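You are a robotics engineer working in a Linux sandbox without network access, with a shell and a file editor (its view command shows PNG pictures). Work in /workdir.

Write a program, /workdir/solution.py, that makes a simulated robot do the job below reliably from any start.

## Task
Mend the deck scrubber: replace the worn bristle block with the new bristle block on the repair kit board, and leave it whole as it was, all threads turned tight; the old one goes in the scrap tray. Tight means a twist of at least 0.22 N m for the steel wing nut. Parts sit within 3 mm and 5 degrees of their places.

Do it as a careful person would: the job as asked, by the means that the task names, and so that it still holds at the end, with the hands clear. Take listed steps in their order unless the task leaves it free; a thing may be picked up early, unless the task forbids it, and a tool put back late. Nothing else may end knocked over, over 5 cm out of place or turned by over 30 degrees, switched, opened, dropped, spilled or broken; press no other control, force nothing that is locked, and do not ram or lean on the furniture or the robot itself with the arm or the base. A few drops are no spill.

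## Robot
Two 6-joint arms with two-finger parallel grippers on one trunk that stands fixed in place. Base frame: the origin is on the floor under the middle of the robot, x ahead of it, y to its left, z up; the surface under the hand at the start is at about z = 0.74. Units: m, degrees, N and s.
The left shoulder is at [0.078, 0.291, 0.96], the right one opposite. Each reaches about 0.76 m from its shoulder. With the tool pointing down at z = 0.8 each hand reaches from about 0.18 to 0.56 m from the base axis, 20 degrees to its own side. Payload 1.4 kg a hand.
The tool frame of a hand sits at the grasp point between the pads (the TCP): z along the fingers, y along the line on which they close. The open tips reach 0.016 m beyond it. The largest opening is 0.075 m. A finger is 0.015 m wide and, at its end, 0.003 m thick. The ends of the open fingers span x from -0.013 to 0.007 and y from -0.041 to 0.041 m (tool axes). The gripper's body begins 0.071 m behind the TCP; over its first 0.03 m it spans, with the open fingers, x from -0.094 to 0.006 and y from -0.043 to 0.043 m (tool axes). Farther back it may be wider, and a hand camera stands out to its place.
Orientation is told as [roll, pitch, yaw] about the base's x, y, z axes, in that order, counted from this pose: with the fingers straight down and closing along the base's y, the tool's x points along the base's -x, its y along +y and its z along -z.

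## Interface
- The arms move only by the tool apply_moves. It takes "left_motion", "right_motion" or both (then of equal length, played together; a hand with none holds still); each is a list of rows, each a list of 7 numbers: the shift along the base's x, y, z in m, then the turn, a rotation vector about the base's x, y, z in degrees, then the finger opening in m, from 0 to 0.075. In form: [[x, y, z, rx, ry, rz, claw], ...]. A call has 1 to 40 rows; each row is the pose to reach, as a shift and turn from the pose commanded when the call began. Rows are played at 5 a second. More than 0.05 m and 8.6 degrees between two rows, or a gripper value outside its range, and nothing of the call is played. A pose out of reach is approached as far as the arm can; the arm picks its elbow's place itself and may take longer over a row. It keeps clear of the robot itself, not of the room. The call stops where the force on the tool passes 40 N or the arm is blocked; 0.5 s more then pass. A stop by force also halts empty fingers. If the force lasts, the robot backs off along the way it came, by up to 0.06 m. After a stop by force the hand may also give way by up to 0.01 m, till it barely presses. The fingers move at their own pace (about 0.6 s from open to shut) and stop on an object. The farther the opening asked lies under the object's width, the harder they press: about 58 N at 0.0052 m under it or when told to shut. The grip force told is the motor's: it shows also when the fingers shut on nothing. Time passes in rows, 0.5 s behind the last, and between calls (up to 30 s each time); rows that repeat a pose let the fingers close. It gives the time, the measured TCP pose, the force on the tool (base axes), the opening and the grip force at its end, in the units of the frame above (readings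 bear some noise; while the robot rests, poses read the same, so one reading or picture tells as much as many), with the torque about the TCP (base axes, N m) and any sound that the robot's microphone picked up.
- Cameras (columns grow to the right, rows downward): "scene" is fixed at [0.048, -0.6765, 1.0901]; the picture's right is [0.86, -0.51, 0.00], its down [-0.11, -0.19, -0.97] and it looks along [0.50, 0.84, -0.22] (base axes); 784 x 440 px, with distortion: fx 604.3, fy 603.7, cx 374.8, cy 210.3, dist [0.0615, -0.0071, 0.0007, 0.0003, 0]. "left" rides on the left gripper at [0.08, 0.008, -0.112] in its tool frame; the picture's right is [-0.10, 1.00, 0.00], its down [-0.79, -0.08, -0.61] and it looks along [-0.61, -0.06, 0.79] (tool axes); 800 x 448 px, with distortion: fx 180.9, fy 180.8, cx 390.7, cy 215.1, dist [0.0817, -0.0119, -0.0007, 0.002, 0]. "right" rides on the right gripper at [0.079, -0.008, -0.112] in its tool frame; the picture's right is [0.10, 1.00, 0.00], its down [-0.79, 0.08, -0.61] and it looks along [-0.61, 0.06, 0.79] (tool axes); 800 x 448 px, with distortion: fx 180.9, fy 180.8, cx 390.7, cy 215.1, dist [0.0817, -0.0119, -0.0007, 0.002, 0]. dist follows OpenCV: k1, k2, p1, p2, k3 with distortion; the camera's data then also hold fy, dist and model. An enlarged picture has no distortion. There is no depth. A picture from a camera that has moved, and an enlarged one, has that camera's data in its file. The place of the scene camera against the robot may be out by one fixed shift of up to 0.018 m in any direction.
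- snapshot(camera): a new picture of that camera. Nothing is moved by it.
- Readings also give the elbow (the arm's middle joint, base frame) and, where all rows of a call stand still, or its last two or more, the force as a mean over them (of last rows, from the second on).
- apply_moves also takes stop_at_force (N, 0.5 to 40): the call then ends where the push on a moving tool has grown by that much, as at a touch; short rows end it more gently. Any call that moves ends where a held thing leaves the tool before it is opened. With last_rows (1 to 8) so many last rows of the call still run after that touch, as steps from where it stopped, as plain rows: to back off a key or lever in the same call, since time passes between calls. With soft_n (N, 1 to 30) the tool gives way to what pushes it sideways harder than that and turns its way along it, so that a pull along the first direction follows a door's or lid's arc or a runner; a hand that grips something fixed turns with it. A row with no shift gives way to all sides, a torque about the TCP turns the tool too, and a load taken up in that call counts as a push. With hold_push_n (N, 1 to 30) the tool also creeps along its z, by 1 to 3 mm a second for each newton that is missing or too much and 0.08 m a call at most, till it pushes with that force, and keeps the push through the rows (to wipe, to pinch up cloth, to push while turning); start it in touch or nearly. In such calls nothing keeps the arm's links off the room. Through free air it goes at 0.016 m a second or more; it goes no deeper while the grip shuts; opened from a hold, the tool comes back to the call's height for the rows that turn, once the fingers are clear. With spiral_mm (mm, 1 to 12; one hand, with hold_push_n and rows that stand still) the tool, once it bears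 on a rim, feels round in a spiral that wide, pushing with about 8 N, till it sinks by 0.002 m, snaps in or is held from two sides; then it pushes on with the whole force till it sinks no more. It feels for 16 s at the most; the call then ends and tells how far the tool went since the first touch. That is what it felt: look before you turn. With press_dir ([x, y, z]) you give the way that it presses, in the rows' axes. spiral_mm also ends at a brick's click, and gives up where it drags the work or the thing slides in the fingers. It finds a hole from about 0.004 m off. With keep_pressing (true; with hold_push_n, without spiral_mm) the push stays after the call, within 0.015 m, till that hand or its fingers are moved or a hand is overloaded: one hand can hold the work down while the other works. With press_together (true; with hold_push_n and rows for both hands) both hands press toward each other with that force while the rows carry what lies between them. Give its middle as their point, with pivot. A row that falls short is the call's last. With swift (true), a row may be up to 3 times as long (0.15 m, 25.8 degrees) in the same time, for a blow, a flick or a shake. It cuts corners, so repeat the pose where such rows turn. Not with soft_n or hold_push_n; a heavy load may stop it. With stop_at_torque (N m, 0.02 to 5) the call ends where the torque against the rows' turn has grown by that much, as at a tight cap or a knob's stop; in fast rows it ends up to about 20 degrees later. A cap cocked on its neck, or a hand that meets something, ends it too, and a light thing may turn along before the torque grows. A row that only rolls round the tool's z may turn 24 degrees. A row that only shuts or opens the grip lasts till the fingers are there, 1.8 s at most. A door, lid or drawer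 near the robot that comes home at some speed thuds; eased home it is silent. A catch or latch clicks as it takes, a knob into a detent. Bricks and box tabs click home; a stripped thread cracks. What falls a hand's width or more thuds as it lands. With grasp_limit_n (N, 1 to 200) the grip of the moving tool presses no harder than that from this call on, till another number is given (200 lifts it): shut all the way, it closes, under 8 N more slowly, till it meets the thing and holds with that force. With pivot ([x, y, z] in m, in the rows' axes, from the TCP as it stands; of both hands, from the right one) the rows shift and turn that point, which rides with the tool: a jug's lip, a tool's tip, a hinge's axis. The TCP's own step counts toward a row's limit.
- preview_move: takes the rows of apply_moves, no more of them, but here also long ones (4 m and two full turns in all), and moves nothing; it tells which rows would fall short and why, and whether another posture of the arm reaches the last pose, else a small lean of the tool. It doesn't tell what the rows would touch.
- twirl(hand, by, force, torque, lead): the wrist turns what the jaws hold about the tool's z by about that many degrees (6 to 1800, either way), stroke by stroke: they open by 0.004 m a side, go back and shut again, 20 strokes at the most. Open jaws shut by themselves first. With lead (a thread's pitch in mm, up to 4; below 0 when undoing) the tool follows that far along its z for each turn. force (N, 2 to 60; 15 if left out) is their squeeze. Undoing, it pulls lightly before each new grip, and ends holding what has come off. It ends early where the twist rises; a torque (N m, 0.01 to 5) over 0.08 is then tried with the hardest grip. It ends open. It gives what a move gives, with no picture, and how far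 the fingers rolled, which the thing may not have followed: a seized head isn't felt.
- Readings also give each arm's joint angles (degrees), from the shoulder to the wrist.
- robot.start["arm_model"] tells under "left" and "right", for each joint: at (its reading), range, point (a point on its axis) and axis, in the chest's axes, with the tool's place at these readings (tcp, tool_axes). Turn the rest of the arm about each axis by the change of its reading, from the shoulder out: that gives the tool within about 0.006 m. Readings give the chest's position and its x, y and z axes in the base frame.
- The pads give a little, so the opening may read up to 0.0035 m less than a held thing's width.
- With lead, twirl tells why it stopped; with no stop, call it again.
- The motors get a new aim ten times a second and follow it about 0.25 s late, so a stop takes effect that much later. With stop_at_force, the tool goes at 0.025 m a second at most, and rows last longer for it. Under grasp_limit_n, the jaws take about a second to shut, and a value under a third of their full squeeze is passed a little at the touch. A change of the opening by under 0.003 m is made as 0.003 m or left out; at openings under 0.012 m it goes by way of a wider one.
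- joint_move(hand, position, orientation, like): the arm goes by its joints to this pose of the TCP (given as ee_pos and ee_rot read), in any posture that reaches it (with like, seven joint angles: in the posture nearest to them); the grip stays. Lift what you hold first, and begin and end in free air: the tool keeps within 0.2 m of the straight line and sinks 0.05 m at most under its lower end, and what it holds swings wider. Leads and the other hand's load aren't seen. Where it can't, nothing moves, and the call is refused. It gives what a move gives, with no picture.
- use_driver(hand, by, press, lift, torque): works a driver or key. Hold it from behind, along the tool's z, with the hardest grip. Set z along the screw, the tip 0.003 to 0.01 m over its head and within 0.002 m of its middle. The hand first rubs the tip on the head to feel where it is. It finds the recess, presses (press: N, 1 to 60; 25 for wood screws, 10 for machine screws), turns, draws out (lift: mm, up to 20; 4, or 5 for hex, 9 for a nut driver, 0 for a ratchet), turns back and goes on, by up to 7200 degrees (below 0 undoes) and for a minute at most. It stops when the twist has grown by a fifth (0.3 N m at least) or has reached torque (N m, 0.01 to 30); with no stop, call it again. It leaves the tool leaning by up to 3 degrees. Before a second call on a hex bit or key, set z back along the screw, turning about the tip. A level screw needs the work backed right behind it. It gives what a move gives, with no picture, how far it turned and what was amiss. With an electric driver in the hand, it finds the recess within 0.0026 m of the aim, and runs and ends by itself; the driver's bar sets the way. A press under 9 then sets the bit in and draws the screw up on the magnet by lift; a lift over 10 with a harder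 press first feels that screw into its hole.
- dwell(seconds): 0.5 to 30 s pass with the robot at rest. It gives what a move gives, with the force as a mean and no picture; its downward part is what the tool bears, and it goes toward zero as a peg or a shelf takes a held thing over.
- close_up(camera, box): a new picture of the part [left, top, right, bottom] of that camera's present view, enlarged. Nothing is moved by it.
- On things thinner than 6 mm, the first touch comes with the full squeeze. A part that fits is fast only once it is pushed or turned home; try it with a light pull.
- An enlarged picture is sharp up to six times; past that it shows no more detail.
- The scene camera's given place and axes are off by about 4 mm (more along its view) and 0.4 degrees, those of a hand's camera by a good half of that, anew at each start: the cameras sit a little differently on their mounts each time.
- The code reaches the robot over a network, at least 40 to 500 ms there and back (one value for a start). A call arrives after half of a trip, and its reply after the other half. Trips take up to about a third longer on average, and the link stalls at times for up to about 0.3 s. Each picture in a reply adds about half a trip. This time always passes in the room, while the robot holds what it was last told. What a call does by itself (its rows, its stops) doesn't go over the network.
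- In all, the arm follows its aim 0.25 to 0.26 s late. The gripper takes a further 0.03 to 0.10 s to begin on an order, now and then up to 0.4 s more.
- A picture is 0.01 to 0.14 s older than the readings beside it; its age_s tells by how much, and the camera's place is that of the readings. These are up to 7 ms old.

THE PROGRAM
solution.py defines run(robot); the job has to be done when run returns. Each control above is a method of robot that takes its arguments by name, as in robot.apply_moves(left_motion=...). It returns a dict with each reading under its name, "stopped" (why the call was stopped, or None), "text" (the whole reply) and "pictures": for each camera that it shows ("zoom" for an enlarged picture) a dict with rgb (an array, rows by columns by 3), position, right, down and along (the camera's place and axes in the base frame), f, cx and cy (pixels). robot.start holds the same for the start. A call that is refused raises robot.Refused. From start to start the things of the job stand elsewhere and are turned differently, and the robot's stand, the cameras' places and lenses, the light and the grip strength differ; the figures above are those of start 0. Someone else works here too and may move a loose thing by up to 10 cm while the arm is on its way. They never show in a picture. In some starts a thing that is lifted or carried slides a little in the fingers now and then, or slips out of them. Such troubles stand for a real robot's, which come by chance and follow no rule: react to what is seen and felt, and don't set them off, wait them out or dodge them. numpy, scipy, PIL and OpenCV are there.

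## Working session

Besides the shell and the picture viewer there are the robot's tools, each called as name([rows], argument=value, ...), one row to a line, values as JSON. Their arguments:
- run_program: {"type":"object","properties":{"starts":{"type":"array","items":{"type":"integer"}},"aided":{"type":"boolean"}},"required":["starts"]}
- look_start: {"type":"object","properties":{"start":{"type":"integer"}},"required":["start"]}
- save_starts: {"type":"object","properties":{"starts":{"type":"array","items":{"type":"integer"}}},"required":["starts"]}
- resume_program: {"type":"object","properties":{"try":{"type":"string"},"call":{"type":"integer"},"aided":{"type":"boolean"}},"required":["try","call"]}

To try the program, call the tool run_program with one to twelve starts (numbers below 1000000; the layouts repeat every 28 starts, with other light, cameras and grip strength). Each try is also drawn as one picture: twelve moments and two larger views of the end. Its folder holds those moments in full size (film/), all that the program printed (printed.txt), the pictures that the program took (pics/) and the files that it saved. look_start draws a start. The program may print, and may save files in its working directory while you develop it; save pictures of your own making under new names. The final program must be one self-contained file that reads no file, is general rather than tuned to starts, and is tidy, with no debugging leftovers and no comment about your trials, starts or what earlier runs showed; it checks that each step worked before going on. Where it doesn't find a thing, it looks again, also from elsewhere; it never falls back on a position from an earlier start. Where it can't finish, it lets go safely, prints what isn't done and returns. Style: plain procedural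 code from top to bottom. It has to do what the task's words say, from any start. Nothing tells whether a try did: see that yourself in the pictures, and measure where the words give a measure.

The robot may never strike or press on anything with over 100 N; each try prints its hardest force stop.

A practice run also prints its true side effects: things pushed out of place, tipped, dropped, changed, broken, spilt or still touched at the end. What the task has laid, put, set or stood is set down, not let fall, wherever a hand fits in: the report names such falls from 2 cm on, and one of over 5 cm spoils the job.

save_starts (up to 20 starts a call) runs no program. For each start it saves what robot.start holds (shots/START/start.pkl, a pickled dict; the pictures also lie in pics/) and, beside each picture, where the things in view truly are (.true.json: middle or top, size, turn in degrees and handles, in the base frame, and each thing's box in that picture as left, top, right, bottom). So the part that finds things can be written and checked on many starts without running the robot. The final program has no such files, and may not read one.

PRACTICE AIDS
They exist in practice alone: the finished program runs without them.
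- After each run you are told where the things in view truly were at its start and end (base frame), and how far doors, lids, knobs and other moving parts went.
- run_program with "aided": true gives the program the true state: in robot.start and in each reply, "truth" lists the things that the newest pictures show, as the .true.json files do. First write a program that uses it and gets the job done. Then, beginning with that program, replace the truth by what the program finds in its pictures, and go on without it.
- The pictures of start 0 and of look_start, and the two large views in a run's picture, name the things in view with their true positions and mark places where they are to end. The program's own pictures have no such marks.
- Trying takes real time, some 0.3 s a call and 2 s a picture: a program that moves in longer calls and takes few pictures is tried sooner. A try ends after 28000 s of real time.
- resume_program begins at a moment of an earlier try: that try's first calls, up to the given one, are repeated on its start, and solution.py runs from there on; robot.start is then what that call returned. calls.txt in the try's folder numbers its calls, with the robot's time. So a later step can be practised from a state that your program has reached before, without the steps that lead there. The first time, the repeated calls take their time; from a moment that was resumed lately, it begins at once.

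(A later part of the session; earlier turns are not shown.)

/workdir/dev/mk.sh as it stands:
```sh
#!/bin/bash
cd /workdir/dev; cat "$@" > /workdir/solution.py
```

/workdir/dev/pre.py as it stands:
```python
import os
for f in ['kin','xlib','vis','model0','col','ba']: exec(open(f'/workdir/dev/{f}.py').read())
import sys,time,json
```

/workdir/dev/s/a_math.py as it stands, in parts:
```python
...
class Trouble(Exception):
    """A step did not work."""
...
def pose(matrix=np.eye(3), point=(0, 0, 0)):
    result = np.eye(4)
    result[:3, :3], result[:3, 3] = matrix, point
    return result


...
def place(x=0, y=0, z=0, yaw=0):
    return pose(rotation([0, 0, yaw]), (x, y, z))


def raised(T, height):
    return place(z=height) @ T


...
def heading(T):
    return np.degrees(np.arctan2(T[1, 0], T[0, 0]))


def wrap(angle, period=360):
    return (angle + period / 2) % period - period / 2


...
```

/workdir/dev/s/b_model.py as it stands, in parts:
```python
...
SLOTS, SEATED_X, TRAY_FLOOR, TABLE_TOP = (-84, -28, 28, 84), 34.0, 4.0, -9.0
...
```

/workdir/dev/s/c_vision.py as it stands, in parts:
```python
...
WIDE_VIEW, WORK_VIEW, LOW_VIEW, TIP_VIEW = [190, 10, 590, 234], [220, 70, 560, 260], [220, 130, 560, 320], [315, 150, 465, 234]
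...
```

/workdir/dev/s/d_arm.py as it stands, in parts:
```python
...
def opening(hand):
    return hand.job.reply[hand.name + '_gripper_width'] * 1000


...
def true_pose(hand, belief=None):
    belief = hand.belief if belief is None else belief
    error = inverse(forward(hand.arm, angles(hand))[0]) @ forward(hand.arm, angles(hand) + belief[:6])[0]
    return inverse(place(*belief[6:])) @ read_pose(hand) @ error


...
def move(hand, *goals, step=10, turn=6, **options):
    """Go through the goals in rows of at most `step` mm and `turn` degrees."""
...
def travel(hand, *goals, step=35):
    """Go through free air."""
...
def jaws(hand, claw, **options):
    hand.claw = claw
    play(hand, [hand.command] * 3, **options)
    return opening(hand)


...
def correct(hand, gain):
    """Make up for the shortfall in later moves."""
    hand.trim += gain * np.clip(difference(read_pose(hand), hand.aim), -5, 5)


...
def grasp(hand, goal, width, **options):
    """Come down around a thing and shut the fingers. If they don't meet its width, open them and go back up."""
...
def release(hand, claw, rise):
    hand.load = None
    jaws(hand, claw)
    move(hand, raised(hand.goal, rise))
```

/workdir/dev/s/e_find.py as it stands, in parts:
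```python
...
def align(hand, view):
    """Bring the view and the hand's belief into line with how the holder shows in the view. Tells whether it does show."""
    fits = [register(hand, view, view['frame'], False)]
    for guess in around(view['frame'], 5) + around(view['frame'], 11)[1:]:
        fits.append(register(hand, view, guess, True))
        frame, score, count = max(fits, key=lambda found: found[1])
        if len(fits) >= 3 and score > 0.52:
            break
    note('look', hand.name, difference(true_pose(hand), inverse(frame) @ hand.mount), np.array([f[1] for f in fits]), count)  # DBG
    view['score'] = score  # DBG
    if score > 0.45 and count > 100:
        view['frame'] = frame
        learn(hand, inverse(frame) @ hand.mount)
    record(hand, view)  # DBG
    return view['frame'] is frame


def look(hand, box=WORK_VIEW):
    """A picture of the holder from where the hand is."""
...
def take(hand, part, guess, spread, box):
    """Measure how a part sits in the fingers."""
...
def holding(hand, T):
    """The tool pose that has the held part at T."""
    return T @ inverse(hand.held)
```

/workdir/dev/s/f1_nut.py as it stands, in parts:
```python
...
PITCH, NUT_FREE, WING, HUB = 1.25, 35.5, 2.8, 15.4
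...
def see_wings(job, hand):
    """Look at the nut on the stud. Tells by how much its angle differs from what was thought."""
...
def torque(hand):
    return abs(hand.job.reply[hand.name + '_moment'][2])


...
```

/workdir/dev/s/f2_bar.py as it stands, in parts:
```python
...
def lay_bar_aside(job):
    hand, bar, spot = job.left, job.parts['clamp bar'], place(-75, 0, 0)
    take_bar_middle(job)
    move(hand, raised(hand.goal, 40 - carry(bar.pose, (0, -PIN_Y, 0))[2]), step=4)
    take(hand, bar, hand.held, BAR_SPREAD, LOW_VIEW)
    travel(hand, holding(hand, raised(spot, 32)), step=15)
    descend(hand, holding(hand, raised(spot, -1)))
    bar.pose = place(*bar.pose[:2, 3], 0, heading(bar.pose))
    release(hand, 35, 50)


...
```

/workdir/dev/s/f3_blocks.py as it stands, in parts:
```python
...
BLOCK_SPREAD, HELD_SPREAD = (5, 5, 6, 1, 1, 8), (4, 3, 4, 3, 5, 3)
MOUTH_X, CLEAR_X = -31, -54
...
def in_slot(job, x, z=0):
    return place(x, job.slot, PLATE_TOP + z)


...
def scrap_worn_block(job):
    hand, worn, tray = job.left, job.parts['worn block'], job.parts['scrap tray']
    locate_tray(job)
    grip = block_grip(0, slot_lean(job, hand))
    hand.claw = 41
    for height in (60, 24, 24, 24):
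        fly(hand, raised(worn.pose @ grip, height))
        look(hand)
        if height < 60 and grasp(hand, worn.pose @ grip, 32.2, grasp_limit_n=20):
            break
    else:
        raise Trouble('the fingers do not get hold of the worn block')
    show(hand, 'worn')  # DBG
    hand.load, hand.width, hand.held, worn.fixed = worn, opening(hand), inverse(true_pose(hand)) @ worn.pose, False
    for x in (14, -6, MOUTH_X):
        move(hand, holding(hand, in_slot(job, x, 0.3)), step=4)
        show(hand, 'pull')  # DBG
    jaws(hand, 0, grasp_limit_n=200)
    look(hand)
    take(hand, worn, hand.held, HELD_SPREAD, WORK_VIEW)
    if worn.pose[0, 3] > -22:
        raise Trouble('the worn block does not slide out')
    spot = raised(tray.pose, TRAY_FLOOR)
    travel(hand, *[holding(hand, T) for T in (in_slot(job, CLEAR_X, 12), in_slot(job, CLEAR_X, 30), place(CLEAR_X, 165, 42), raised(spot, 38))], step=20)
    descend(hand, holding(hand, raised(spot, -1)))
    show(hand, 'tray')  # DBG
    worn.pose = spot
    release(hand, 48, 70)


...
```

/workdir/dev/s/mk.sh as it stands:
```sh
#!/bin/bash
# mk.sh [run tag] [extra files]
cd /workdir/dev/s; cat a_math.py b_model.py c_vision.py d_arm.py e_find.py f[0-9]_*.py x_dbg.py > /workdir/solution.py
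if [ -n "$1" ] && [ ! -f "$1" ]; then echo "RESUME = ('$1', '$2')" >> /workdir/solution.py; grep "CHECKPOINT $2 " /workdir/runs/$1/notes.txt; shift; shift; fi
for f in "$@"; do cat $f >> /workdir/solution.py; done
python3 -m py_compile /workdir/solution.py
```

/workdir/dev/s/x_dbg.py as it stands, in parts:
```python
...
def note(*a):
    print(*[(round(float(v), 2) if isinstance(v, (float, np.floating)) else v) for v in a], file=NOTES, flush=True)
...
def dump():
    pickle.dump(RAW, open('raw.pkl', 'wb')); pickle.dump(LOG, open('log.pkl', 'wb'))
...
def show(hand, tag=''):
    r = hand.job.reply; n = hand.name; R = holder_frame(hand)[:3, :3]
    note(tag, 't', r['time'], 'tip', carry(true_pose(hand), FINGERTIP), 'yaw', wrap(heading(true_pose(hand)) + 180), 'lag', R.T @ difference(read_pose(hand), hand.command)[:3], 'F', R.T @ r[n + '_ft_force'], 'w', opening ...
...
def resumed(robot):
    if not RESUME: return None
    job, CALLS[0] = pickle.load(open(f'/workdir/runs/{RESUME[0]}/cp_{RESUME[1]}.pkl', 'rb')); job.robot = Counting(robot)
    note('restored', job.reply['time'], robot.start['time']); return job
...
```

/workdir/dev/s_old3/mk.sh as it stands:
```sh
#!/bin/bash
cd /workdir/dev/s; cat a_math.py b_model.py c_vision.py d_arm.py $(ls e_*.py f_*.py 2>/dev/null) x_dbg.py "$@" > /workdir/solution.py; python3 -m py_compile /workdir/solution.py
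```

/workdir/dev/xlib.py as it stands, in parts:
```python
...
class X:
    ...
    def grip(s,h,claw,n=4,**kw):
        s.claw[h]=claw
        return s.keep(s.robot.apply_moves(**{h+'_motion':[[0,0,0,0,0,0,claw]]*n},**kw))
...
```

```bash
cd /workdir/dev/s; cat pre.py ov.py; ls /workdir/runs | tail -20; tail -30 /workdir/runs/031_start0/notes.txt | cut -c1-200
```

```text
import glob, sys, time, json
for f in ['a_math.py','b_model.py','c_vision.py','d_arm.py','e_find.py']+sorted(glob.glob('/workdir/dev/s/f[0-9]_*.py'))+['x_dbg.py']:
    exec(open(f if f[0]=='/' else '/workdir/dev/s/'+f).read())
def load(run): return pickle.load(open(glob.glob(f'/workdir/runs/{run}/log.pkl')[0],'rb'))
def view_of(e):
    v=dict(e['view']); v['rgb']=cv2.imdecode(e['png'],1); return v
def shape_of(k): return {'holder':HOLDER,'board':BOARD,'clamp bar':BAR,'wing nut':NUT,'worn block':WORN_BLOCK,'scrap tray':TRAY}.get(k,NEW_BLOCK)
def scene_of(e,frame=None,without=None):
    frame=e['view']['frame'] if frame is None else frame
    return [(shape_of(k),frame@p[0]) for k,p in e['parts'].items() if k!=without]+[(finger_shape(e['w'],1.5),e['mount'])]
def draw(view, scene, scale=1):
    im = cv2.resize(view['rgb'][..., ::-1], None, fx=scale, fy=scale, interpolation=cv2.INTER_CUBIC)
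    for i, (shape, T) in enumerate(scene):
        if shape is TRAY: shape=[solid(b.points) for b in shape]
        if not any(b.edges for b in shape): continue
        P, _ = outline(view, shape, T, scene[:i] + scene[i + 1:], gap=3)
        col = [(0, 255, 0), (255, 255, 0), (255, 0, 255), (0, 255, 255)][i % 4]
        for u, v in (project(view, carry(T, P)) + 0.5) * scale - 0.5:
            im[int(round(v)):int(round(v)) + scale, int(round(u)):int(round(u)) + scale] = col
    return im
def sheet(ims,cols,out='/tmp/m.png',width=None):
    ims=list(ims); width=width or ims[0].shape[1]; h=int(ims[0].shape[0]*width/ims[0].shape[1])
    ims=[cv2.resize(i,(width,h),interpolation=cv2.INTER_AREA) for i in ims]
    while len(ims)%cols: ims.append(np.zeros_like(ims[0]))
    cv2.imwrite(out,np.vstack([np.hstack(ims[i:i+cols]) for i in range(0,len(ims),cols)]))
def label(im,t):
    im=np.ascontiguousarray(im); cv2.putText(im,str(t),(3,16),0,0.55,(0,0,0),3); cv2.putText(im,str(t),(3,16),0,0.55,(0,255,255),1); return im
exec(open('/workdir/dev/s/pre.py').read())
log=load(sys.argv[1]); idx=[int(i) for i in sys.argv[2:]]
sheet([label(draw(view_of(log[i]),scene_of(log[i])),f"{i} {log[i]['hand']} {log[i]['tag']} t={log[i]['t']} {log[i]['score']:.2f}") for i in idx],min(2,len(idx)))
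019_start0
020_start0
021_start0
022_start0
023_start0
024_start0
025_start0
026_start0
027_start0
028_start0
029_start0
030_start13
030_start16
030_start18
030_start2
030_start20
030_start22
030_start3
030_start9
031_start0
      #65 c348 t579
see clamp bar [-44.27 -11.53   9.74  -2.21 -13.6   24.41] 0.88
      #66 c348 t579
   descend [-0.54 -0.41 -1.42]
see clamp bar [-44.05  -7.02  13.31  -2.93  -3.24  22.75] 0.81
      #67 c352 t585
   held clamp bar [ 0.6   4.21  1.75  1.42 -2.39 -0.68]
see clamp bar [-44.51  -9.05  23.76  -3.33  -2.36  23.34] 0.82
      #68 c354 t587
   held clamp bar [-0.39 -1.84 -2.23 -0.3   0.74  0.49]
   descend [ 0.8   0.43 -2.45]
CHECKPOINT take_bar_off call 359 t 596.1
===== scrap_worn_block 596.1
tray [ 25. 235.   0.   0.   0.   0.] 0.86
      #69 c361 t600
look left [-1.13  1.25 -0.09 -0.55 -0.7   0.09] [0.5  0.5  0.49 0.5  0.51 0.5  0.19 0.23 0.26 0.24] 955
      #70 c363 t603
look left [ 0.69 -0.51 -1.22 -0.21 -0.65 -0.05] [0.49 0.48 0.49 0.48 0.49 0.49 0.19 0.23 0.18 0.23] 971
      #71 c365 t606
   descend [-0.35 -0.56 -1.02]
worn t 612.8 tip [ 43.23 -26.8   26.81] yaw 0.03 lag [-0.96  0.49 -1.09] F [ 1.46 -1.35  0.8 ] w 32.6 16.1  
pull t 614.6 tip [ 28.99 -28.38  26.82] yaw -0.27 lag [-6.11  3.29 -1.1 ] F [ 4.51 -2.75  1.  ] w 32.6 16.1  
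pull t 616.3 tip [  7.93 -28.15  27.31] yaw -0.27 lag [-5.07  3.06 -1.63] F [ 5.49 -3.58  0.7 ] w 32.6 15.6  
pull t 618.5 tip [-16.95 -27.52  27.19] yaw -0.17 lag [-5.26  2.43 -1.51] F [ 5.49 -3.48  0.9 ] w 32.6 16.5  
look left [ 4.48 -0.04 -1.38  0.06 -1.37  0.33] [0.51 0.55 0.29] 692
      #72 c373 t620
see worn block [-21.9  -27.57   9.64  -0.7   -2.49   0.13] 0.5
      #73 c374 t620
   held worn block [-1.1   1.14 -1.04 -0.57 -0.21 -0.01]
TROUBLE the worn block does not slide out
```

```bash
cd /workdir/dev/s; python3 ov.py 031_start0 70 71 72 73
```

```text
(no output)
```

View /tmp/m.png

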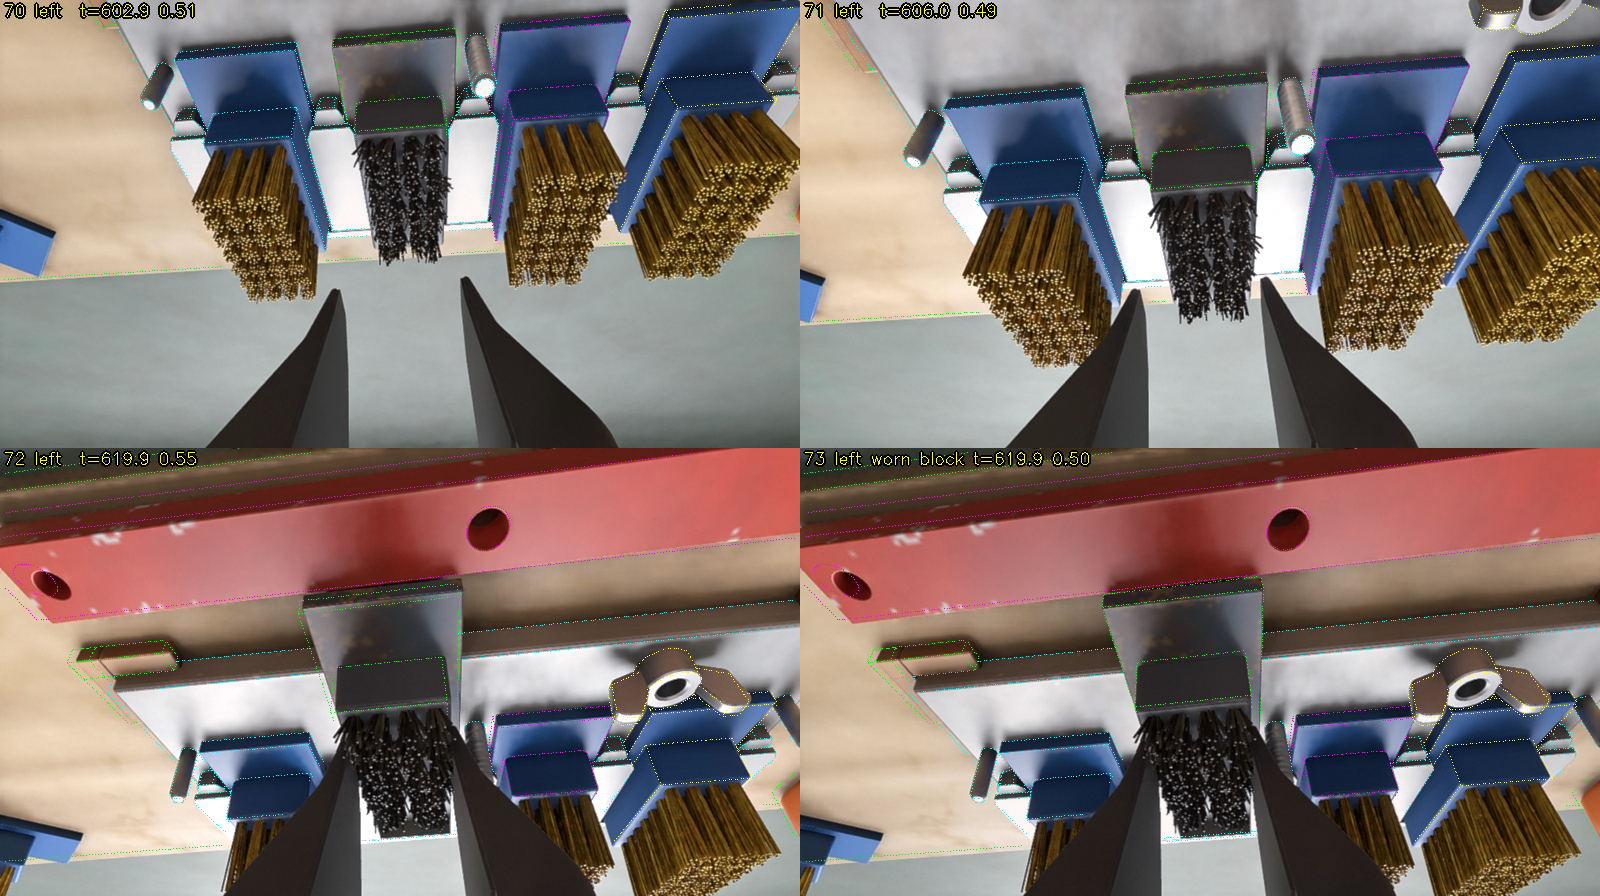

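```bash
cd /workdir/dev/s; python3 - <<'E'
import re
s=open('f3_blocks.py').read()
old=s[s.index("    for x in (14, -6, MOUTH_X):"):s.index("    spot = raised(tray.pose, TRAY_FLOOR)")]
new='''    for x, z in ((14, 0.5), (-6, 2), (MOUTH_X, 4)):
        move(hand, holding(hand, in_slot(job, x, z)), step=4)
        show(hand, 'pull')  # DBG
        correct(hand, 0.4)
    jaws(hand, 0, grasp_limit_n=200)
    for _ in range(4):
        look(hand)
        take(hand, worn, hand.held, HELD_SPREAD, WORK_VIEW)
        if worn.pose[0, 3] < -24:
            break
        correct(hand, 0.4)
        move(hand, holding(hand, in_slot(job, MOUTH_X, 2)), step=4)
    else:
        raise Trouble('the worn block does not slide out')
'''
s=s.replace(old,new)
open('f3_blocks.py','w').write(s)
s=open('e_find.py').read()
s=s.replace("if score > 0.45 and count > 100","if score > 0.4 and count > 100").replace("if len(fits) >= 3 and score > 0.52:","if len(fits) >= 3 and score > 0.47:")
open('e_find.py','w').write(s)
s=open('f2_bar.py').read()
s=s.replace("place(-75, 0, 0)","place(-77, 0, 0)")
open('f2_bar.py','w').write(s)
E
./mk.sh 031_start0 take_bar_off
```

```text
CHECKPOINT take_bar_off call 359 t 596.1
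```

resume_program(try="031_start0", call=359)

```text
start 0: the program ran to its end; ended at 1279 s after 420 calls; force stops 0; side effects: none; picture: runs/032_start0/film.png
truly, at the start (base frame, m): bristle block middle [0.51, 0.134, 0.787], turned -90.0 degrees; bristle block middle [0.51, 0.078, 0.787], turned -90.0 degrees; bristle block middle [0.542, -0.215, 0.775], turned 134.0 degrees; bristle block middle [0.51, -0.034, 0.787], turned -90.0 degrees; clamp bar middle [0.476, 0.05, 0.772], turned -90.0 degrees; steel wing nut middle [0.476, 0.05, 0.788], turned -90.0 degrees; worn bristle block middle [0.51, 0.022, 0.778], turned -90.0 degrees; scrap top [0.505, 0.285, 0.753], turned -90.0 degrees; scrubber holder middle [0.497, 0.05, 0.769], turned -90.0 degrees; repair kit board middle [0.49, 0.05, 0.747], turned -90.0 degrees; scrap tray middle [0.505, 0.285, 0.763], turned -90.0 degrees
truly, at the end (base frame, m): bristle block middle [0.51, 0.134, 0.787], turned -90.0 degrees; bristle block middle [0.51, 0.079, 0.787], turned -90.0 degrees; bristle block middle [0.51, 0.022, 0.787], turned -89.0 degrees; bristle block middle [0.51, -0.034, 0.787], turned -90.0 degrees; clamp bar middle [0.476, 0.05, 0.772], turned -90.0 degrees; steel wing nut middle [0.476, 0.051, 0.788], turned 26.0 degrees; worn bristle block middle [0.503, 0.285, 0.77], turned -91.0 degrees; scrap top [0.506, 0.285, 0.753], turned -90.0 degrees; scrap tray middle [0.506, 0.285, 0.763], turned -90.0 degrees; blue work t-shirt middle [0.457, -0.553, 0.784], its own corners (two of the hem, then the upper outer ends) [[0.466, -0.647, 0.743], [0.439, -0.543, 0.742], [0.586, -0.634, 0.752], [0.398, -0.622, 0.741]], the middle of its top edge [0.49, -0.443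, 0.745], 12% lying open; scrubber holder middle [0.498, 0.051, 0.769], turned -90.0 degrees; repair kit board middle [0.491, 0.05, 0.747], turned -90.0 degrees
```

```bash
cd /workdir/runs/032_start0; cat printed.txt; grep -v '^      #' notes.txt | cut -c1-230 | head -150
```

```text
restored 596.1 596.1
===== scrap_worn_block 596.1
tray [ 27. 237.   0.   0.   0.   0.] 0.79
look left [-1.05  0.6  -0.12 -0.39 -0.69  0.09] [0.5  0.5  0.51] 951
look left [ 0.84 -0.13 -0.31 -0.36 -0.77 -0.08] [0.49 0.49 0.49] 974
   descend [ 0.48  0.22 -0.28]
worn t 610.4 tip [ 43.72 -27.01  26.68] yaw 0.11 lag [-1.41  0.78 -1.05] F [ 1.73 -2.06  1.7 ] w 32.6 16.7  
pull t 612.2 tip [ 28.69 -28.42  27.43] yaw -0.19 lag [-5.32  3.13 -1.76] F [ 7.28 -3.94  1.7 ] w 32.6 15.9  
pull t 614.3 tip [  5.67 -27.66  28.27] yaw 0.11 lag [-4.28  3.02 -1.2 ] F [-5.08  3.67 -1.2 ] w 32.6 16.2  
pull t 616.5 tip [-23.85 -25.86  28.52] yaw -0.09 lag [-0.87  1.46  0.57] F [ 5.09 -3.37  0.2 ] w 32.6 16.4  
look left [ 3.88 -1.48 -1.59  0.74  0.13  1.31] [0.52 0.51 0.25] 690
see worn block [-30.69 -26.93  10.8    0.72   2.07   1.01] 0.59
   held worn block [-0.76  0.99 -1.3   0.02  1.6   0.07]
   descend [ 0.56  1.23 -0.95]
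tray t 627.1 tip [ 36.44 235.69  20.4 ] yaw -0.21 lag [ 1.12  1.98 -1.87] F [0.51 0.19 2.2 ] w 32.0 55.4  
CHECKPOINT scrap_worn_block call 379 t 630.9
===== fit_new_block 630.9
look right [-6.1  -1.14  0.59 -0.91 -0.86  0.01] [0.69 0.39 0.37] 538
see new block [  67.24 -266.52    1.77   -0.11    0.13 -136.31] 0.54
   merit 0.55
plan 90 20 0.0
see new block [  64.92 -264.99    4.66    0.05    1.63 -136.03] 0.66
   merit 0.59
see new block [  65.29 -264.09    6.69    0.38    1.18 -136.05] 0.66
   merit 0.57
   descend [-0.41 -0.15 -0.77]
new t 649.2 tip [  59.01 -270.46   22.54] yaw -46.15 lag [-0.76  2.21 -0.58] F [ 0.4  -0.31  2.6 ] w 58.9 57.6  
see new block [  63.66 -262.07    7.1     0.36   -0.32 -135.59] 0.55
   held new block [-0.02 -2.61 -0.07  1.03 -0.44  0.35]
   descend [ 1.88  0.42 -5.85]
staged t 657.6 tip [ -30.86 -202.63   19.29] yaw 89.44 lag [ 1.89  3.67 -6.24] F [-5.94 -2.82 14.6 ] w 58.9 58.3  
plan 0 20 None
see new block [ -40.26 -208.54    1.42   -0.13   -0.43   -0.82] 0.71
   merit 0.56
see new block [ -40.79 -209.3     1.66   -0.6     0.45   -0.87] 0.71
   merit 0.61
   descend [ 0.31  0.24 -0.77]
new t 674.8 tip [ -31.49 -209.11   16.49] yaw -0.85 lag [0.3  2.64 0.01] F [1.01 0.39 1.9 ] w 32.0 58.0  
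see new block [ -40.62 -209.18    3.36   -0.65    0.71   -0.79] 0.69
   held new block [ 0.02 -0.11  2.27 -0.12  0.07  0.25]
look right [-6.81 -1.55 -6.64 -0.57  0.39 -0.99] [0.2  0.22 0.54] 467
see new block [-61.68 -30.99  15.98  -0.23   0.65  -0.79] 0.69
   held new block [ 0.28 -0.01 -0.15 -0.03 -0.29 -0.07]
look right [ 1.15 -2.21 -0.31  0.45  0.33  0.76] [0.51 0.53 0.25] 570
see new block [-42.62 -29.64  19.58   0.32   0.91   0.39] 0.67
   held new block [-0.08 -0.05 -0.34 -0.07  0.55 -0.08]
look right [-1.34  1.32 -0.27  0.26  0.24  0.51] [0.54 0.52 0.55] 623
push -20 t 695.0 tip [-11.89 -29.35  25.06] yaw -0.15 lag [ 0.87  2.23 -0.46] F [-6.31 -4.59  0.9 ] w 32.6 17.6  
push -10 t 696.6 tip [ -3.72 -29.38  24.74] yaw 0.04 lag [ 2.59  2.35 -0.15] F [-6.2  -3.59  1.3 ] w 32.6 18.2  
push 0 t 698.2 tip [  6.87 -29.31  24.83] yaw 0.04 lag [ 2.07  2.27 -0.23] F [-6.71 -4.49  0.4 ] w 32.6 17.7  
push 15 t 700.0 tip [ 21.01 -28.78  24.68] yaw 0.04 lag [ 2.92  1.75 -0.07] F [-6.61 -5.29 -1.2 ] w 32.6 18.1  
push 38 t 702.3 tip [ 44.75 -28.16  24.45] yaw -0.06 lag [2.25 1.14 0.13] F [-9.31 -5.49  0.7 ] w 32.6 18.4  
look right [-1.64  0.22  0.26  0.09 -1.29  0.16] [0.46 0.42 0.47 0.47 0.48] 896
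see new block [ 35.11 -28.35  13.17  -1.03  -3.24  -0.35] 0.6
   held new block [ 0.32 -0.3   2.18 -0.88 -2.85 -0.56]
look right [ 0.67 -0.59  0.6  -0.07 -0.15 -0.16] [0.51 0.51 0.51] 798
see new block [ 34.74 -28.14  12.52  -1.16  -3.63  -0.05] 0.65
CHECKPOINT fit_new_block call 432 t 707.5
===== put_bar_back 707.5
RESYNC [-231.19 -344.94  131.3    -0.58   12.98   -0.27] None time: 709.5 left_ee_pos: [0.2927, 0.3162, 0.981] left_ee_rot: [-1.6, -9.8, 0.4] left_ft_force: [0.0, 0.4, -0.3] left_moment: [0.05, -0.04, 0.0] left_gripper_width: 0.04
look left [-0.23  0.99  1.59 -0.08  0.48 -0.35] [0.62 0.44 0.39] 570
see clamp bar [-74.83  -2.85  -2.58  -0.34   1.12   1.05] 0.87
look left [ 1.01 -0.16  0.01 -0.03  0.19  0.04] [0.61 0.38 0.34] 629
see clamp bar [-75.05  -2.96  -1.73  -0.24   1.66   1.18] 0.89
   descend [ 0.46  0.28 -0.46]
see clamp bar [-76.57  -1.96  -0.84  -0.15   2.15   1.21] 0.86
   held clamp bar [-0.67  1.32  0.23  0.21  1.98 -0.19]
look left [-1.94 -2.11  0.34 -0.02  0.38 -0.41] [0.57 0.58 0.59] 617
see clamp bar [-49.22 -13.81  38.49   0.32  -0.25  24.76] 0.81
   held clamp bar [ 0.15 -0.7  -0.7  -0.15 -1.3  -0.03]
   hole [-1.9  -3.42  0.48]
look left [ 0.3   0.58 -1.43  0.19 -0.37  0.2 ] [0.62 0.61 0.61] 588
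see clamp bar [-45.45  -9.12  35.74   0.31  -0.2   24.27] 0.79
   held clamp bar [-0.01 -0.04 -0.03 -0.01  0.09  0.02]
   hole [ 1.    0.87 -2.28]
look left [ 0.04 -0.08 -1.01  0.1  -0.42  0.13] [0.59 0.61 0.6 ] 594
see clamp bar [-45.94  -9.81  35.59   0.02   0.3   24.01] 0.77
   held clamp bar [-0.07  0.12  0.12  0.    0.6   0.01]
   hole [ 0.04 -0.03 -2.08]
look left [ 0.92  0.09  1.06 -0.16 -0.14  0.04] [0.62 0.62 0.62] 595
see clamp bar [-44.09 -11.69  28.64  -0.83   0.64  24.01] 0.8
   held clamp bar [-0.15 -0.17 -0.1  -0.09  0.77  0.01]
look left [-0.22  1.33 -0.51 -0.12  0.29  0.16] [0.6  0.6  0.59] 586
see clamp bar [-45.75  -9.99  40.49  -0.01  -0.54  23.94] 0.8
   held clamp bar [ 0.21  0.05 -0.01  0.09 -1.28 -0.02]
   hole [ 0.1  -0.27  3.24]
look left [-0.32 -1.08  0.7  -0.01 -0.24 -0.12] [0.6 0.6 0.6] 603
see clamp bar [-45.63 -11.32  39.03  -0.17  -0.11  23.89] 0.79
   held clamp bar [0.01 0.09 0.11 0.02 0.11 0.02]
   hole [ 0.14 -1.63  1.9 ]
look left [-0.15 -0.87  0.34 -0.01 -0.07 -0.15] [0.6 0.6 0.6] 602
see clamp bar [-46.68 -10.7   36.87  -0.12   0.59  23.91] 0.8
   held clamp bar [-0.1  -0.1  -0.08 -0.05  0.53  0.01]
   hole [-0.88 -1.01 -0.65]
look left [-0.38 -0.01 -0.39  0.08  0.15 -0.07] [0.6 0.6 0.6] 603
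see clamp bar [-46.9   -9.81  36.27   0.14  -0.07  23.94] 0.81
   held clamp bar [ 0.11  0.03 -0.    0.03 -0.77 -0.01]
   hole [-1.04 -0.08 -1.47]
look left [ 0.18 -0.13  0.99 -0.03  0.33 -0.14] [0.61 0.62 0.62] 607
see clamp bar [-44.37 -11.4   24.73  -0.71   0.86  23.96] 0.75
   held clamp bar [-0.08  0.02  0.05 -0.11  0.54  0.02]
look left [-0.32  0.47 -0.46  0.16  0.56 -0.1 ] [0.58 0.59 0.59] 582
see clamp bar [-43.5  -11.49   9.11  -2.22 -14.1   24.14] 0.87
look left [-2.1   0.88 -2.61  0.03 -1.18  0.35] [0.59 0.61 0.37] 530
look left [ 1.83 -0.54 -1.2  -0.31  0.18 -0.27] [0.55 0.54 0.54] 456
   descend [ 0.15  0.43 -1.73]
look left [-2.42 -1.81  6.43  0.21  0.12 -0.26] [0.35 0.67 0.67] 436
look left [ 0.62 -0.49  0.27 -0.16  0.07 -0.2 ] [0.68 0.68 0.33] 389
bar down t 806.8 tip [ -0.69 115.58  24.3 ] yaw -89.8 lag [-0.38  9.64 -3.81] F [-1.6  -3.66  1.6 ] w 21.4 58.0  
look left [ 0.62  1.38  0.18 -0.02  0.62  0.37] [0.62 0.62 0.62] 319
see clamp bar [-0.63  1.95 20.23  0.39  1.28 -0.26] 0.9
CHECKPOINT put_bar_back call 517 t 812.9
===== put_nut_on 812.9
look left [-0.54 -1.59 -0.87  0.27  0.16  0.1 ] [0.64 0.64 0.64] 591
see wing nut [-23.53  59.54  11.8   -0.     0.01   0.35] 0.56
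look left [0.11 0.12 0.17 0.04 0.1  0.06] [0.62 0.61 0.62] 583
see wing nut [-23.66  59.42  11.8   -0.01   0.    -0.19] 0.55
   descend [0.34 0.52 0.05]
see wing nut [-24.57  62.99  12.42  -0.57   0.12  -0.17] 0.6
   held wing nut [-0.12  2.96  1.31 -0.86 -0.02  0.02]
see wing nut [-0.75 -1.96 47.03  3.47  1.95  3.86] 0.52
   held wing nut [-0.07  0.14 -0.1   3.56  1.79  2.35]
look left [ 0.74  0.88 -0.03 -0.26  0.36 -0.02] [0.6  0.6  0.61] 442
look left [ 1.31  0.48 -0.16  0.26  0.76 -0.1 ] [0.6  0.6  0.61] 440
look left [ 0.4  -0.19 -0.24  0.2   0.69  0.07] [0.63 0.63 0.63] 491
look left [-0.35 -0.32  0.4   0.28  0.3  -0.14] [0.63 0.62 0.61] 450
see wing nut [ 0.91 -0.17 37.49 -2.76 -1.91 -2.26] 0.62
   held wing nut [ 0.26  0.85  1.12 -2.65 -1.98 -2.13]
see wing nut [ 0.97 -1.15 45.1  -2.76  0.09  1.51] 0.49
   held wing nut [-0.07 -0.43 -0.19 -2.26  0.59  2.03]
look left [ 1.49  0.54 -0.23 -0.29  0.24  0.14] [0.64 0.64 0.65] 514
look left [-0.04 -0.28  1.29 -0.05 -0.13 -0.  ] [0.63 0.63 0.63] 526
see wing nut [ 0.7   0.02 37.15 -0.74  1.68 -3.83] 0.68
   held wing nut [-0.35 -0.42 -0.62 -0.55  1.95 -3.77]
CHECKPOINT put_nut_on call 558 t 858.3
===== tighten 858.3
look left [-0.21  0.75 -2.39  0.07 -0.6  -0.13] [0.65 0.63 0.63] 569
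see wing nut [  0.42  -0.08  36.61   0.02  -0.   175.64] 0.63
look left [-0.15  0.87  1.   -0.3  -0.43 -0.04] [0.63 0.63 0.65] 574
see wing nut [  0.38  -0.06  36.87   0.01  -0.   175.29] 0.57
   descend [ 0.17  0.28 -0.33]
stroke wing_grip from 85.29 turned -0.86 level 35.5 t 880.6 41:41/0.17/2.9 -98:-98/0.10/2.9
look left [ 0.35  0.35 -0.13  0.21 -0.24  0.15] [0.62 0.58 0.62] 597
see wing nut [ 0.38 -0.05 36.63  0.    0.01 -9.3 ] 0.62
   descend [ 0.04  1.2  -1.6 ]
stroke wing_grip from 80.7 turned -185.45 level 35.3 t 903.6 -45:-45/0.01/2.6 -98:-97/0.10/2.6
look left [-0.43  0.69 -0.51 -0.22 -0.15  0.07] [0.68 0.69 0.67] 582
see wing nut [ 0.16 -0.01 35.5  -0.    0.   -8.63] 0.63
   descend [-1.23  0.08 -1.54]
stroke wing_grip from 81.37 turned -364.79 level 34.88 t 925.4 -98:-97/0.04/2.6
```

View /workdir/runs/032_start0/film.png

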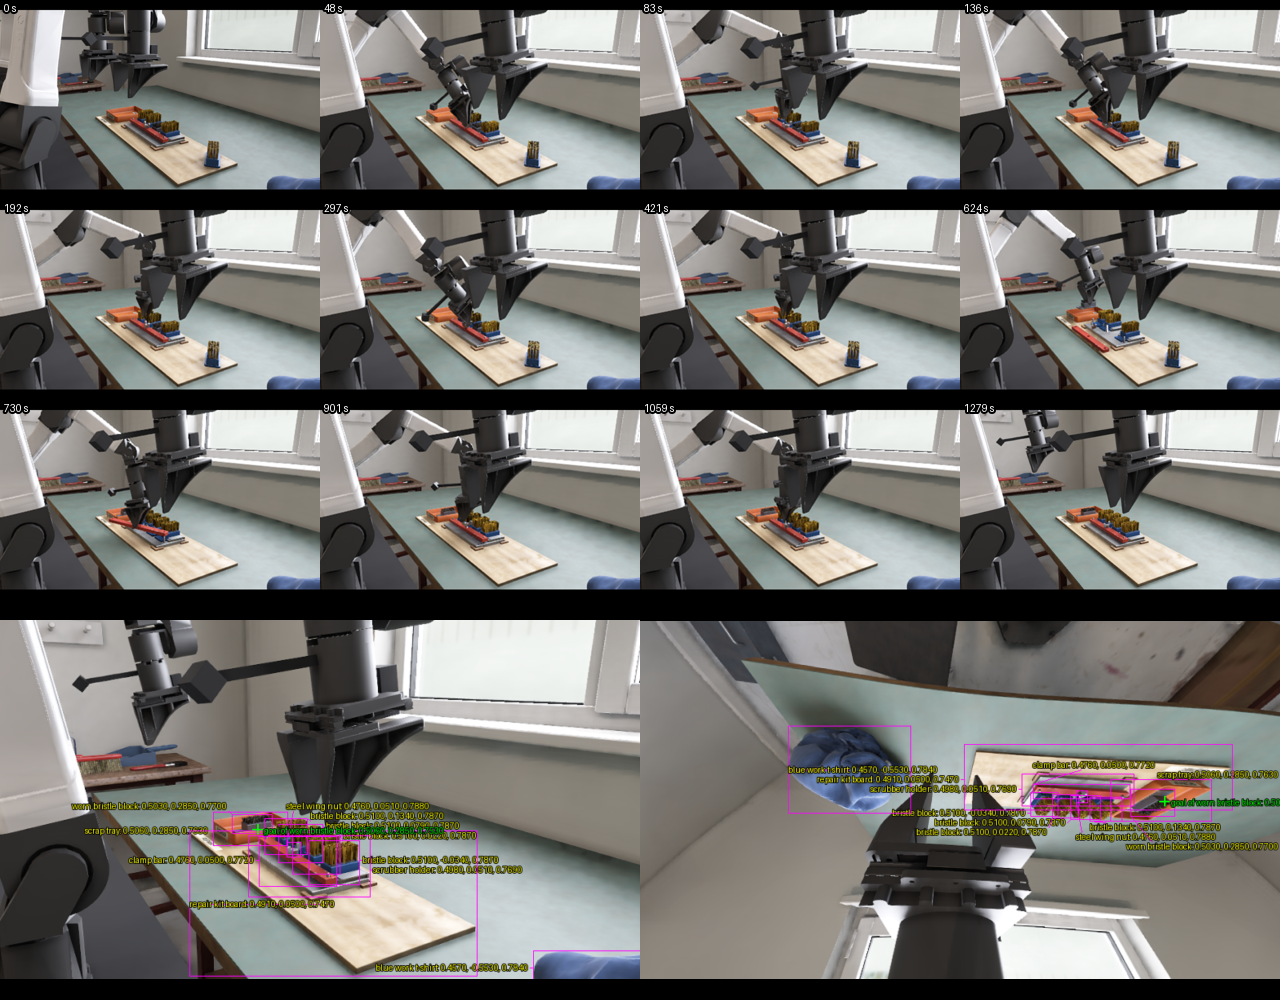

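```bash
cd /workdir/runs/032_start0; grep '^stroke\|TIGHT\|EVENT\|RESYNC\|TROUBLE\|CHECK\|see wing' notes.txt | cut -c1-330 | tail -42; grep '^stroke' ../031_start0/notes.txt | cut -c1-330; ls
```

```text
see wing nut [  0.38  -0.06  36.87   0.01  -0.   175.29] 0.57
stroke wing_grip from 85.29 turned -0.86 level 35.5 t 880.6 41:41/0.17/2.9 -98:-98/0.10/2.9
see wing nut [ 0.38 -0.05 36.63  0.    0.01 -9.3 ] 0.62
stroke wing_grip from 80.7 turned -185.45 level 35.3 t 903.6 -45:-45/0.01/2.6 -98:-97/0.10/2.6
see wing nut [ 0.16 -0.01 35.5  -0.    0.   -8.63] 0.63
stroke wing_grip from 81.37 turned -364.79 level 34.88 t 925.4 -98:-97/0.04/2.6
see wing nut [ 0.48 -0.07 35.52  0.    0.01 -7.89] 0.55
stroke wing_grip from 82.11 turned -544.05 level 34.57 t 947.2 -98:-97/0.07/2.6
see wing nut [ 0.47 -0.07 34.94  0.    0.01 -7.46] 0.54
stroke wing_grip from 82.54 turned -723.61 level 34.2 t 969.9 -98:-98/0.07/2.6
see wing nut [ 0.47 -0.07 34.39  0.    0.01 -8.4 ] 0.59
stroke wing_grip from 81.6 turned -904.56 level 33.77 t 992.3 -98:-98/0.09/2.6
see wing nut [ 0.46 -0.07 33.93  0.    0.01 -9.23] 0.61
stroke wing_grip from 80.77 turned -1085.38 level 33.34 t 1014.7 -98:-97/0.10/2.6
see wing nut [ 0.49 -0.09 33.14  0.01  0.01 -8.67] 0.58
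stroke wing_grip from 81.33 turned -1264.83 level 32.82 t 1036.8 -98:-97/0.11/2.6
see wing nut [ 0.38 -0.07 32.56  0.    0.01 -7.84] 0.57
stroke wing_grip from 82.16 turned -1444.0 level 32.29 t 1059.0 -98:-97/0.11/2.9
see wing nut [ 0.42 -0.08 31.94  0.    0.01 -8.19] 0.58
stroke wing_grip from 81.81 turned -1624.35 level 31.73 t 1082.0 -98:-97/0.11/2.6
see wing nut [ 0.41 -0.08 31.27  0.    0.01 -7.96] 0.56
stroke wing_grip from 82.04 turned -1804.11 level 31.15 t 1097.9 57:57/0.08/2.6
see wing nut [  0.12  -0.11  30.46   0.01  -0.   148.07] 0.57
stroke hub_grip from 58.07 turned -1828.09 level 30.91 t 1128.3 55:56/0.07/15.4 52:52/0.05/15.4 49:50/0.05/15.4 46:47/0.20/15.4 43:44/0.06/15.4 40:41/0.07/15.4 37:38/0.08/15.4 34:35/0.03/15.4 31:32/0.10/15.4 28:29/0.08/15.4 25:26/0.01/15.4 22:23/0.11/15.4 19:20/0.04/15.4 16:17/0.12/15.4 13:14/0.09/15.4 10:12/0.05/15.4 7:9/0.11/1
see wing nut [ -0.02   0.29  30.87  -0.01  -0.01 -89.05] 0.52
see wing nut [ 0.02 -0.02 31.19  0.    0.   91.84] 0.61
stroke wing_grip from 1.84 turned -1884.32 level 30.85 t 1146.0 -98:-97/0.10/2.9
see wing nut [ 0.44 -0.08 30.63  0.    0.01 -8.95] 0.59
stroke wing_grip from 81.05 turned -1985.11 level 30.53 t 1162.0 57:58/0.04/2.9
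see wing nut [  0.13  -0.14  29.76   0.01  -0.   148.26] 0.61
stroke hub_grip from 58.26 turned -2007.9 level 30.28 t 1192.3 55:56/0.09/15.4 52:53/0.06/15.4 49:50/0.06/15.4 46:47/0.13/15.4 43:44/0.07/15.4 40:41/0.08/15.4 37:38/0.09/15.4 34:35/0.08/15.4 31:32/0.10/15.4 28:29/0.10/15.4 25:26/0.09/15.4 22:23/0.05/15.4 19:20/0.07/15.4 16:17/0.09/15.4 13:15/0.11/15.4 10:11/0.10/15.4 7:9/0.07/15
see wing nut [ -0.09   0.39  30.31  -0.01  -0.01 -89.25] 0.57
see wing nut [  0.02  -0.02  30.43  -0.01   0.   -88.76] 0.62
stroke wing_grip from 1.24 turned -2064.92 level 30.2 t 1211.0 -41:-41/0.12/2.6 -98:-98/0.16/2.6
see wing nut [  0.29  -0.14  30.07   0.01  -0.01 171.61] 0.56
stroke wing_grip from 81.61 turned -2164.54 level 29.91 t 1227.8 57:59/0.33/2.9
see wing nut [ -0.36   0.25  30.12  -0.01   0.   150.62] 0.57
stroke hub_grip from 60.62 turned -2185.54 level 29.91 t 1258.2 57:59/0.36/15.4 54:57/0.22/15.7 51:54/0.20/15.7 48:51/0.14/15.7 45:48/0.25/15.7 42:45/0.23/15.7 39:42/0.14/15.7 36:39/0.17/15.7 33:36/0.18/15.7 30:33/0.21/15.7 27:30/0.44/15.7 24:27/0.31/15.7 21:24/0.38/15.7 18:21/0.38/15.7 15:19/0.55/15.7 12:15/0.48/15.7 9:13/0.56/
see wing nut [ -0.13   0.35  29.7   -0.     0.01 116.99] 0.6
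stroke wing_grip from 26.99 turned -2219.16 level 29.78 t 1271.9 25:26/0.15/2.9 24:24/0.29/2.9 21:23/0.50/2.9
TIGHT 0.5 angle 23.02 turned -2223.14
CHECKPOINT tighten call 778 t 1274.8
stroke wing_grip from -89.33 turned 0.67 level 28.82 t 37.5 -57:-58/-0.10/2.6
stroke hub_grip from -57.64 turned 32.36 level 29.03 t 76.0 -54:-55/-0.09/15.4 -51:-52/-0.12/15.4 -48:-49/-0.10/15.4 -45:-46/-0.14/15.4 -42:-44/-0.26/15.4 -39:-42/-0.38/15.4 -36:-39/-0.31/15.4 -33:-35/-0.36/15.4 -30:-32/-0.24/15.4 -27:-30/-0.24/15.4 -24:-27/-0.31/15.4 -21:-24/-0.43/15.7 -18:-21/-0.42/15.7 -15:-18/-0.54/15.7 -12:
stroke wing_grip from 0.88 turned 90.88 level 29.13 t 97.7 40:40/-0.16/2.6 41:42/-0.33/2.9 44:43/-0.48/2.9 47:45/-0.63/3.2 50:48/-0.66/3.5 53:51/-0.69/3.8 56:54/-0.68/4.5
stroke wing_grip from 36.56 turned 126.56 level 28.94 t 112.3 82:81/-0.09/2.6
stroke wing_grip from -97.88 turned 172.12 level 29.34 t 128.8 -57:-58/-0.09/2.6
stroke hub_grip from -57.44 turned 212.56 level 29.49 t 168.4 -54:-55/-0.09/15.4 -51:-52/-0.11/15.4 -48:-49/-0.11/15.4 -45:-46/-0.16/15.4 -42:-44/-0.27/15.4 -39:-41/-0.33/15.4 -36:-38/-0.26/15.4 -33:-35/-0.34/15.4 -30:-33/-0.27/15.4 -27:-29/-0.27/15.4 -24:-26/-0.35/15.4 -21:-24/-0.36/15.7 -18:-20/-0.16/15.7 -15:-17/-0.12/15.7 -1
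stroke wing_grip from 5.59 turned 275.59 level 29.61 t 183.3 82:81/-0.07/2.6
stroke wing_grip from -97.23 turned 352.77 level 30.21 t 199.8 -57:-58/-0.09/2.6
stroke hub_grip from -57.85 turned 392.15 level 30.41 t 238.9 -54:-56/-0.08/15.4 -51:-53/-0.12/15.4 -48:-49/-0.14/15.4 -45:-47/-0.11/15.4 -42:-44/-0.23/15.4 -39:-42/-0.24/15.4 -36:-39/-0.27/15.4 -33:-35/-0.13/15.4 -30:-32/-0.08/15.4 -27:-29/-0.11/15.4 -24:-26/-0.13/15.4 -21:-23/-0.07/15.4 -18:-20/-0.11/15.4 -15:-17/-0.11/15.4 -1
stroke wing_grip from 19.13 turned 469.13 level 30.49 t 252.7 82:82/-0.11/2.6
stroke wing_grip from -97.02 turned 532.98 level 30.94 t 269.2 -57:-58/-0.05/2.6
stroke hub_grip from -57.78 turned 572.22 level 31.01 t 307.7 -54:-56/-0.09/15.4 -51:-53/-0.12/15.4 -48:-50/-0.10/15.4 -45:-47/-0.14/15.4 -42:-44/-0.13/15.4 -39:-41/-0.11/15.4 -36:-37/-0.02/15.4 -33:-35/-0.07/15.4 -30:-31/-0.10/15.4 -27:-29/-0.10/15.4 -24:-26/-0.09/15.4 -21:-22/-0.09/15.4 -18:-20/-0.08/15.4 -15:-16/-0.13/15.4 -1
stroke wing_grip from 26.59 turned 656.59 level 31.14 t 324.3 82:81/-0.07/2.6
stroke wing_grip from -97.14 turned 712.86 level 31.58 t 346.1 82:81/-0.07/2.6
stroke wing_grip from -97.61 turned 892.39 level 32.43 t 368.1 82:81/-0.02/2.6
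stroke wing_grip from -97.97 turned 1072.03 level 33.16 t 389.9 82:81/-0.06/2.6
stroke wing_grip from -99.29 turned 1250.71 level 33.89 t 411.8 82:81/-0.09/2.6
stroke wing_grip from -98.87 turned 1431.13 level 34.65 t 433.9 82:81/-0.08/2.6
stroke wing_grip from -98.94 turned 1611.06 level 35.33 t 455.9 82:81/-0.09/2.6
stroke wing_grip from -98.72 turned 1791.28 level 35.5 t 478.1 82:81/-0.07/2.9
stroke wing_grip from -98.61 turned 1971.39 level 35.5 t 499.9 82:81/-0.05/2.6
stroke wing_grip from -98.0 turned 2152.0 level 35.5 t 522.0 82:81/-0.06/2.6
calls.txt
cp_fit_new_block.pkl
cp_put_bar_back.pkl
cp_put_nut_on.pkl
cp_scrap_worn_block.pkl
cp_tighten.pkl
film
film.png
log.pkl
notes.txt
pics
printed.txt
raw.pkl
solution.py
```

```bash
cd /workdir/dev/s; grep '^stroke hub' ../../runs/032_start0/notes.txt | tail -1; tail -5 ../../runs/032_start0/calls.txt | cut -c1-150; cat > /tmp/e1.py <<'E'

def sweep(job, grip, a0, a1, step, limit):
    hand = job.nut_hand; out = []
    for a in np.arange(a0, a1, step)[1:]:
        move(hand, grip(job, a))
        out.append('%.0f:%.1f/%.2f/%.1f%s' % (a, wrap(heading(true_pose(hand)) + 180), job.reply[hand.name + '_moment'][2], opening(hand), job.reply.get('sound') or ''))
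        if torque(hand) > limit: break
    note('sweep', ' '.join(out))
    return a

def regrip(job, grip):
    hand = job.nut_hand
    hand.claw = 22 if grip is hub_grip else 13
    travel(hand, raised(grip(job, job.nut_angle), 24))
    see_wings(job, hand)
    note('grasp', grasp(hand, grip(job, job.nut_angle), HUB if grip is hub_grip else WING), job.nut_angle)

def letgo(job, grip, a):
    hand = job.nut_hand
    hand.goal = grip(job, wrap(heading(true_pose(hand)) + 180))
    release(hand, 22 if grip is hub_grip else 13, 24)
    nut = job.parts['wing nut']; see_wings(job, hand); note('now', job.nut_angle)

def run(robot):
    job = resumed(robot)
    try:
        regrip(job, wing_grip)
        a = sweep(job, wing_grip, job.nut_angle, job.nut_angle + 16, 1, 0.55)
        letgo(job, wing_grip, a)
        regrip(job, wing_grip)
        a = sweep(job, wing_grip, job.nut_angle, job.nut_angle - 30, -1, 0.55)
        letgo(job, wing_grip, a)
        for limit in (0.8, 1.1, 1.5, 2.0, 2.5):
            regrip(job, hub_grip)
            a = sweep(job, hub_grip, job.nut_angle, job.nut_angle - 70, -2, limit)
            letgo(job, hub_grip, a)
    finally:
        dump()
E
./mk.sh 032_start0 tighten /tmp/e1.py
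```

```text
stroke hub_grip from 60.62 turned -2185.54 level 29.91 t 1258.2 57:59/0.36/15.4 54:57/0.22/15.7 51:54/0.20/15.7 48:51/0.14/15.7 45:48/0.25/15.7 42:45/0.23/15.7 39:42/0.14/15.7 36:39/0.17/15.7 33:36/0.18/15.7 30:33/0.21/15.7 27:30/0.44/15.7 24:27/0.31/15.7 21:24/0.38/15.7 18:21/0.38/15.7 15:19/0.55/15.7 12:15/0.48/15.7 9:13/0.56/15.7 6:10/0.53/15.7 3:7/0.57/15.7 0:4/0.70/15.7
775 1271.0 s apply_moves
776 1271.9 s apply_moves
777 1273.5 s apply_moves
778 1274.8 s apply_moves
779 1278.4 s apply_moves
CHECKPOINT tighten call 778 t 1274.8
```

resume_program(try="032_start0", call=778)

```text
start 0: the program ran to its end; ended at 1493 s after 198 calls; force stops 0; side effects: none; picture: runs/033_start0/film.png
truly, at the start (base frame, m): bristle block middle [0.51, 0.134, 0.787], turned -90.0 degrees; bristle block middle [0.51, 0.078, 0.787], turned -90.0 degrees; bristle block middle [0.542, -0.215, 0.775], turned 134.0 degrees; bristle block middle [0.51, -0.034, 0.787], turned -90.0 degrees; clamp bar middle [0.476, 0.05, 0.772], turned -90.0 degrees; steel wing nut middle [0.476, 0.05, 0.788], turned -90.0 degrees; worn bristle block middle [0.51, 0.022, 0.778], turned -90.0 degrees; scrap top [0.505, 0.285, 0.753], turned -90.0 degrees; scrubber holder middle [0.497, 0.05, 0.769], turned -90.0 degrees; repair kit board middle [0.49, 0.05, 0.747], turned -90.0 degrees; scrap tray middle [0.505, 0.285, 0.763], turned -90.0 degrees
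truly, at the end (base frame, m): bristle block middle [0.517, 0.141, 0.787], turned -92.0 degrees; bristle block middle [0.515, 0.086, 0.787], turned -92.0 degrees; bristle block middle [0.512, 0.029, 0.787], turned -92.0 degrees; bristle block middle [0.51, -0.027, 0.787], turned -92.0 degrees; clamp bar middle [0.479, 0.058, 0.772], turned -92.0 degrees; steel wing nut middle [0.479, 0.059, 0.788], turned -30.0 degrees; worn bristle block middle [0.514, 0.292, 0.77], turned -93.0 degrees; scrap top [0.516, 0.292, 0.753], turned -92.0 degrees; scrubber holder middle [0.501, 0.058, 0.769], turned -92.0 degrees; repair kit board middle [0.494, 0.058, 0.747], turned -92.0 degrees; scrap tray middle [0.516, 0.292, 0.763], turned -92.0 degrees; blue work t-shirt middle [0.457, -0.553, 0.784], its own corners (two of the hem, then the upper outer ends) [[0.466, -0.647, 0.743], [0.439, -0.543, 0.742], [0.586, -0.634, 0.752], [0.398, -0.622, 0.741]], the middle of its top edge [0.49, -0.443, 0.745], 12% lying open
```

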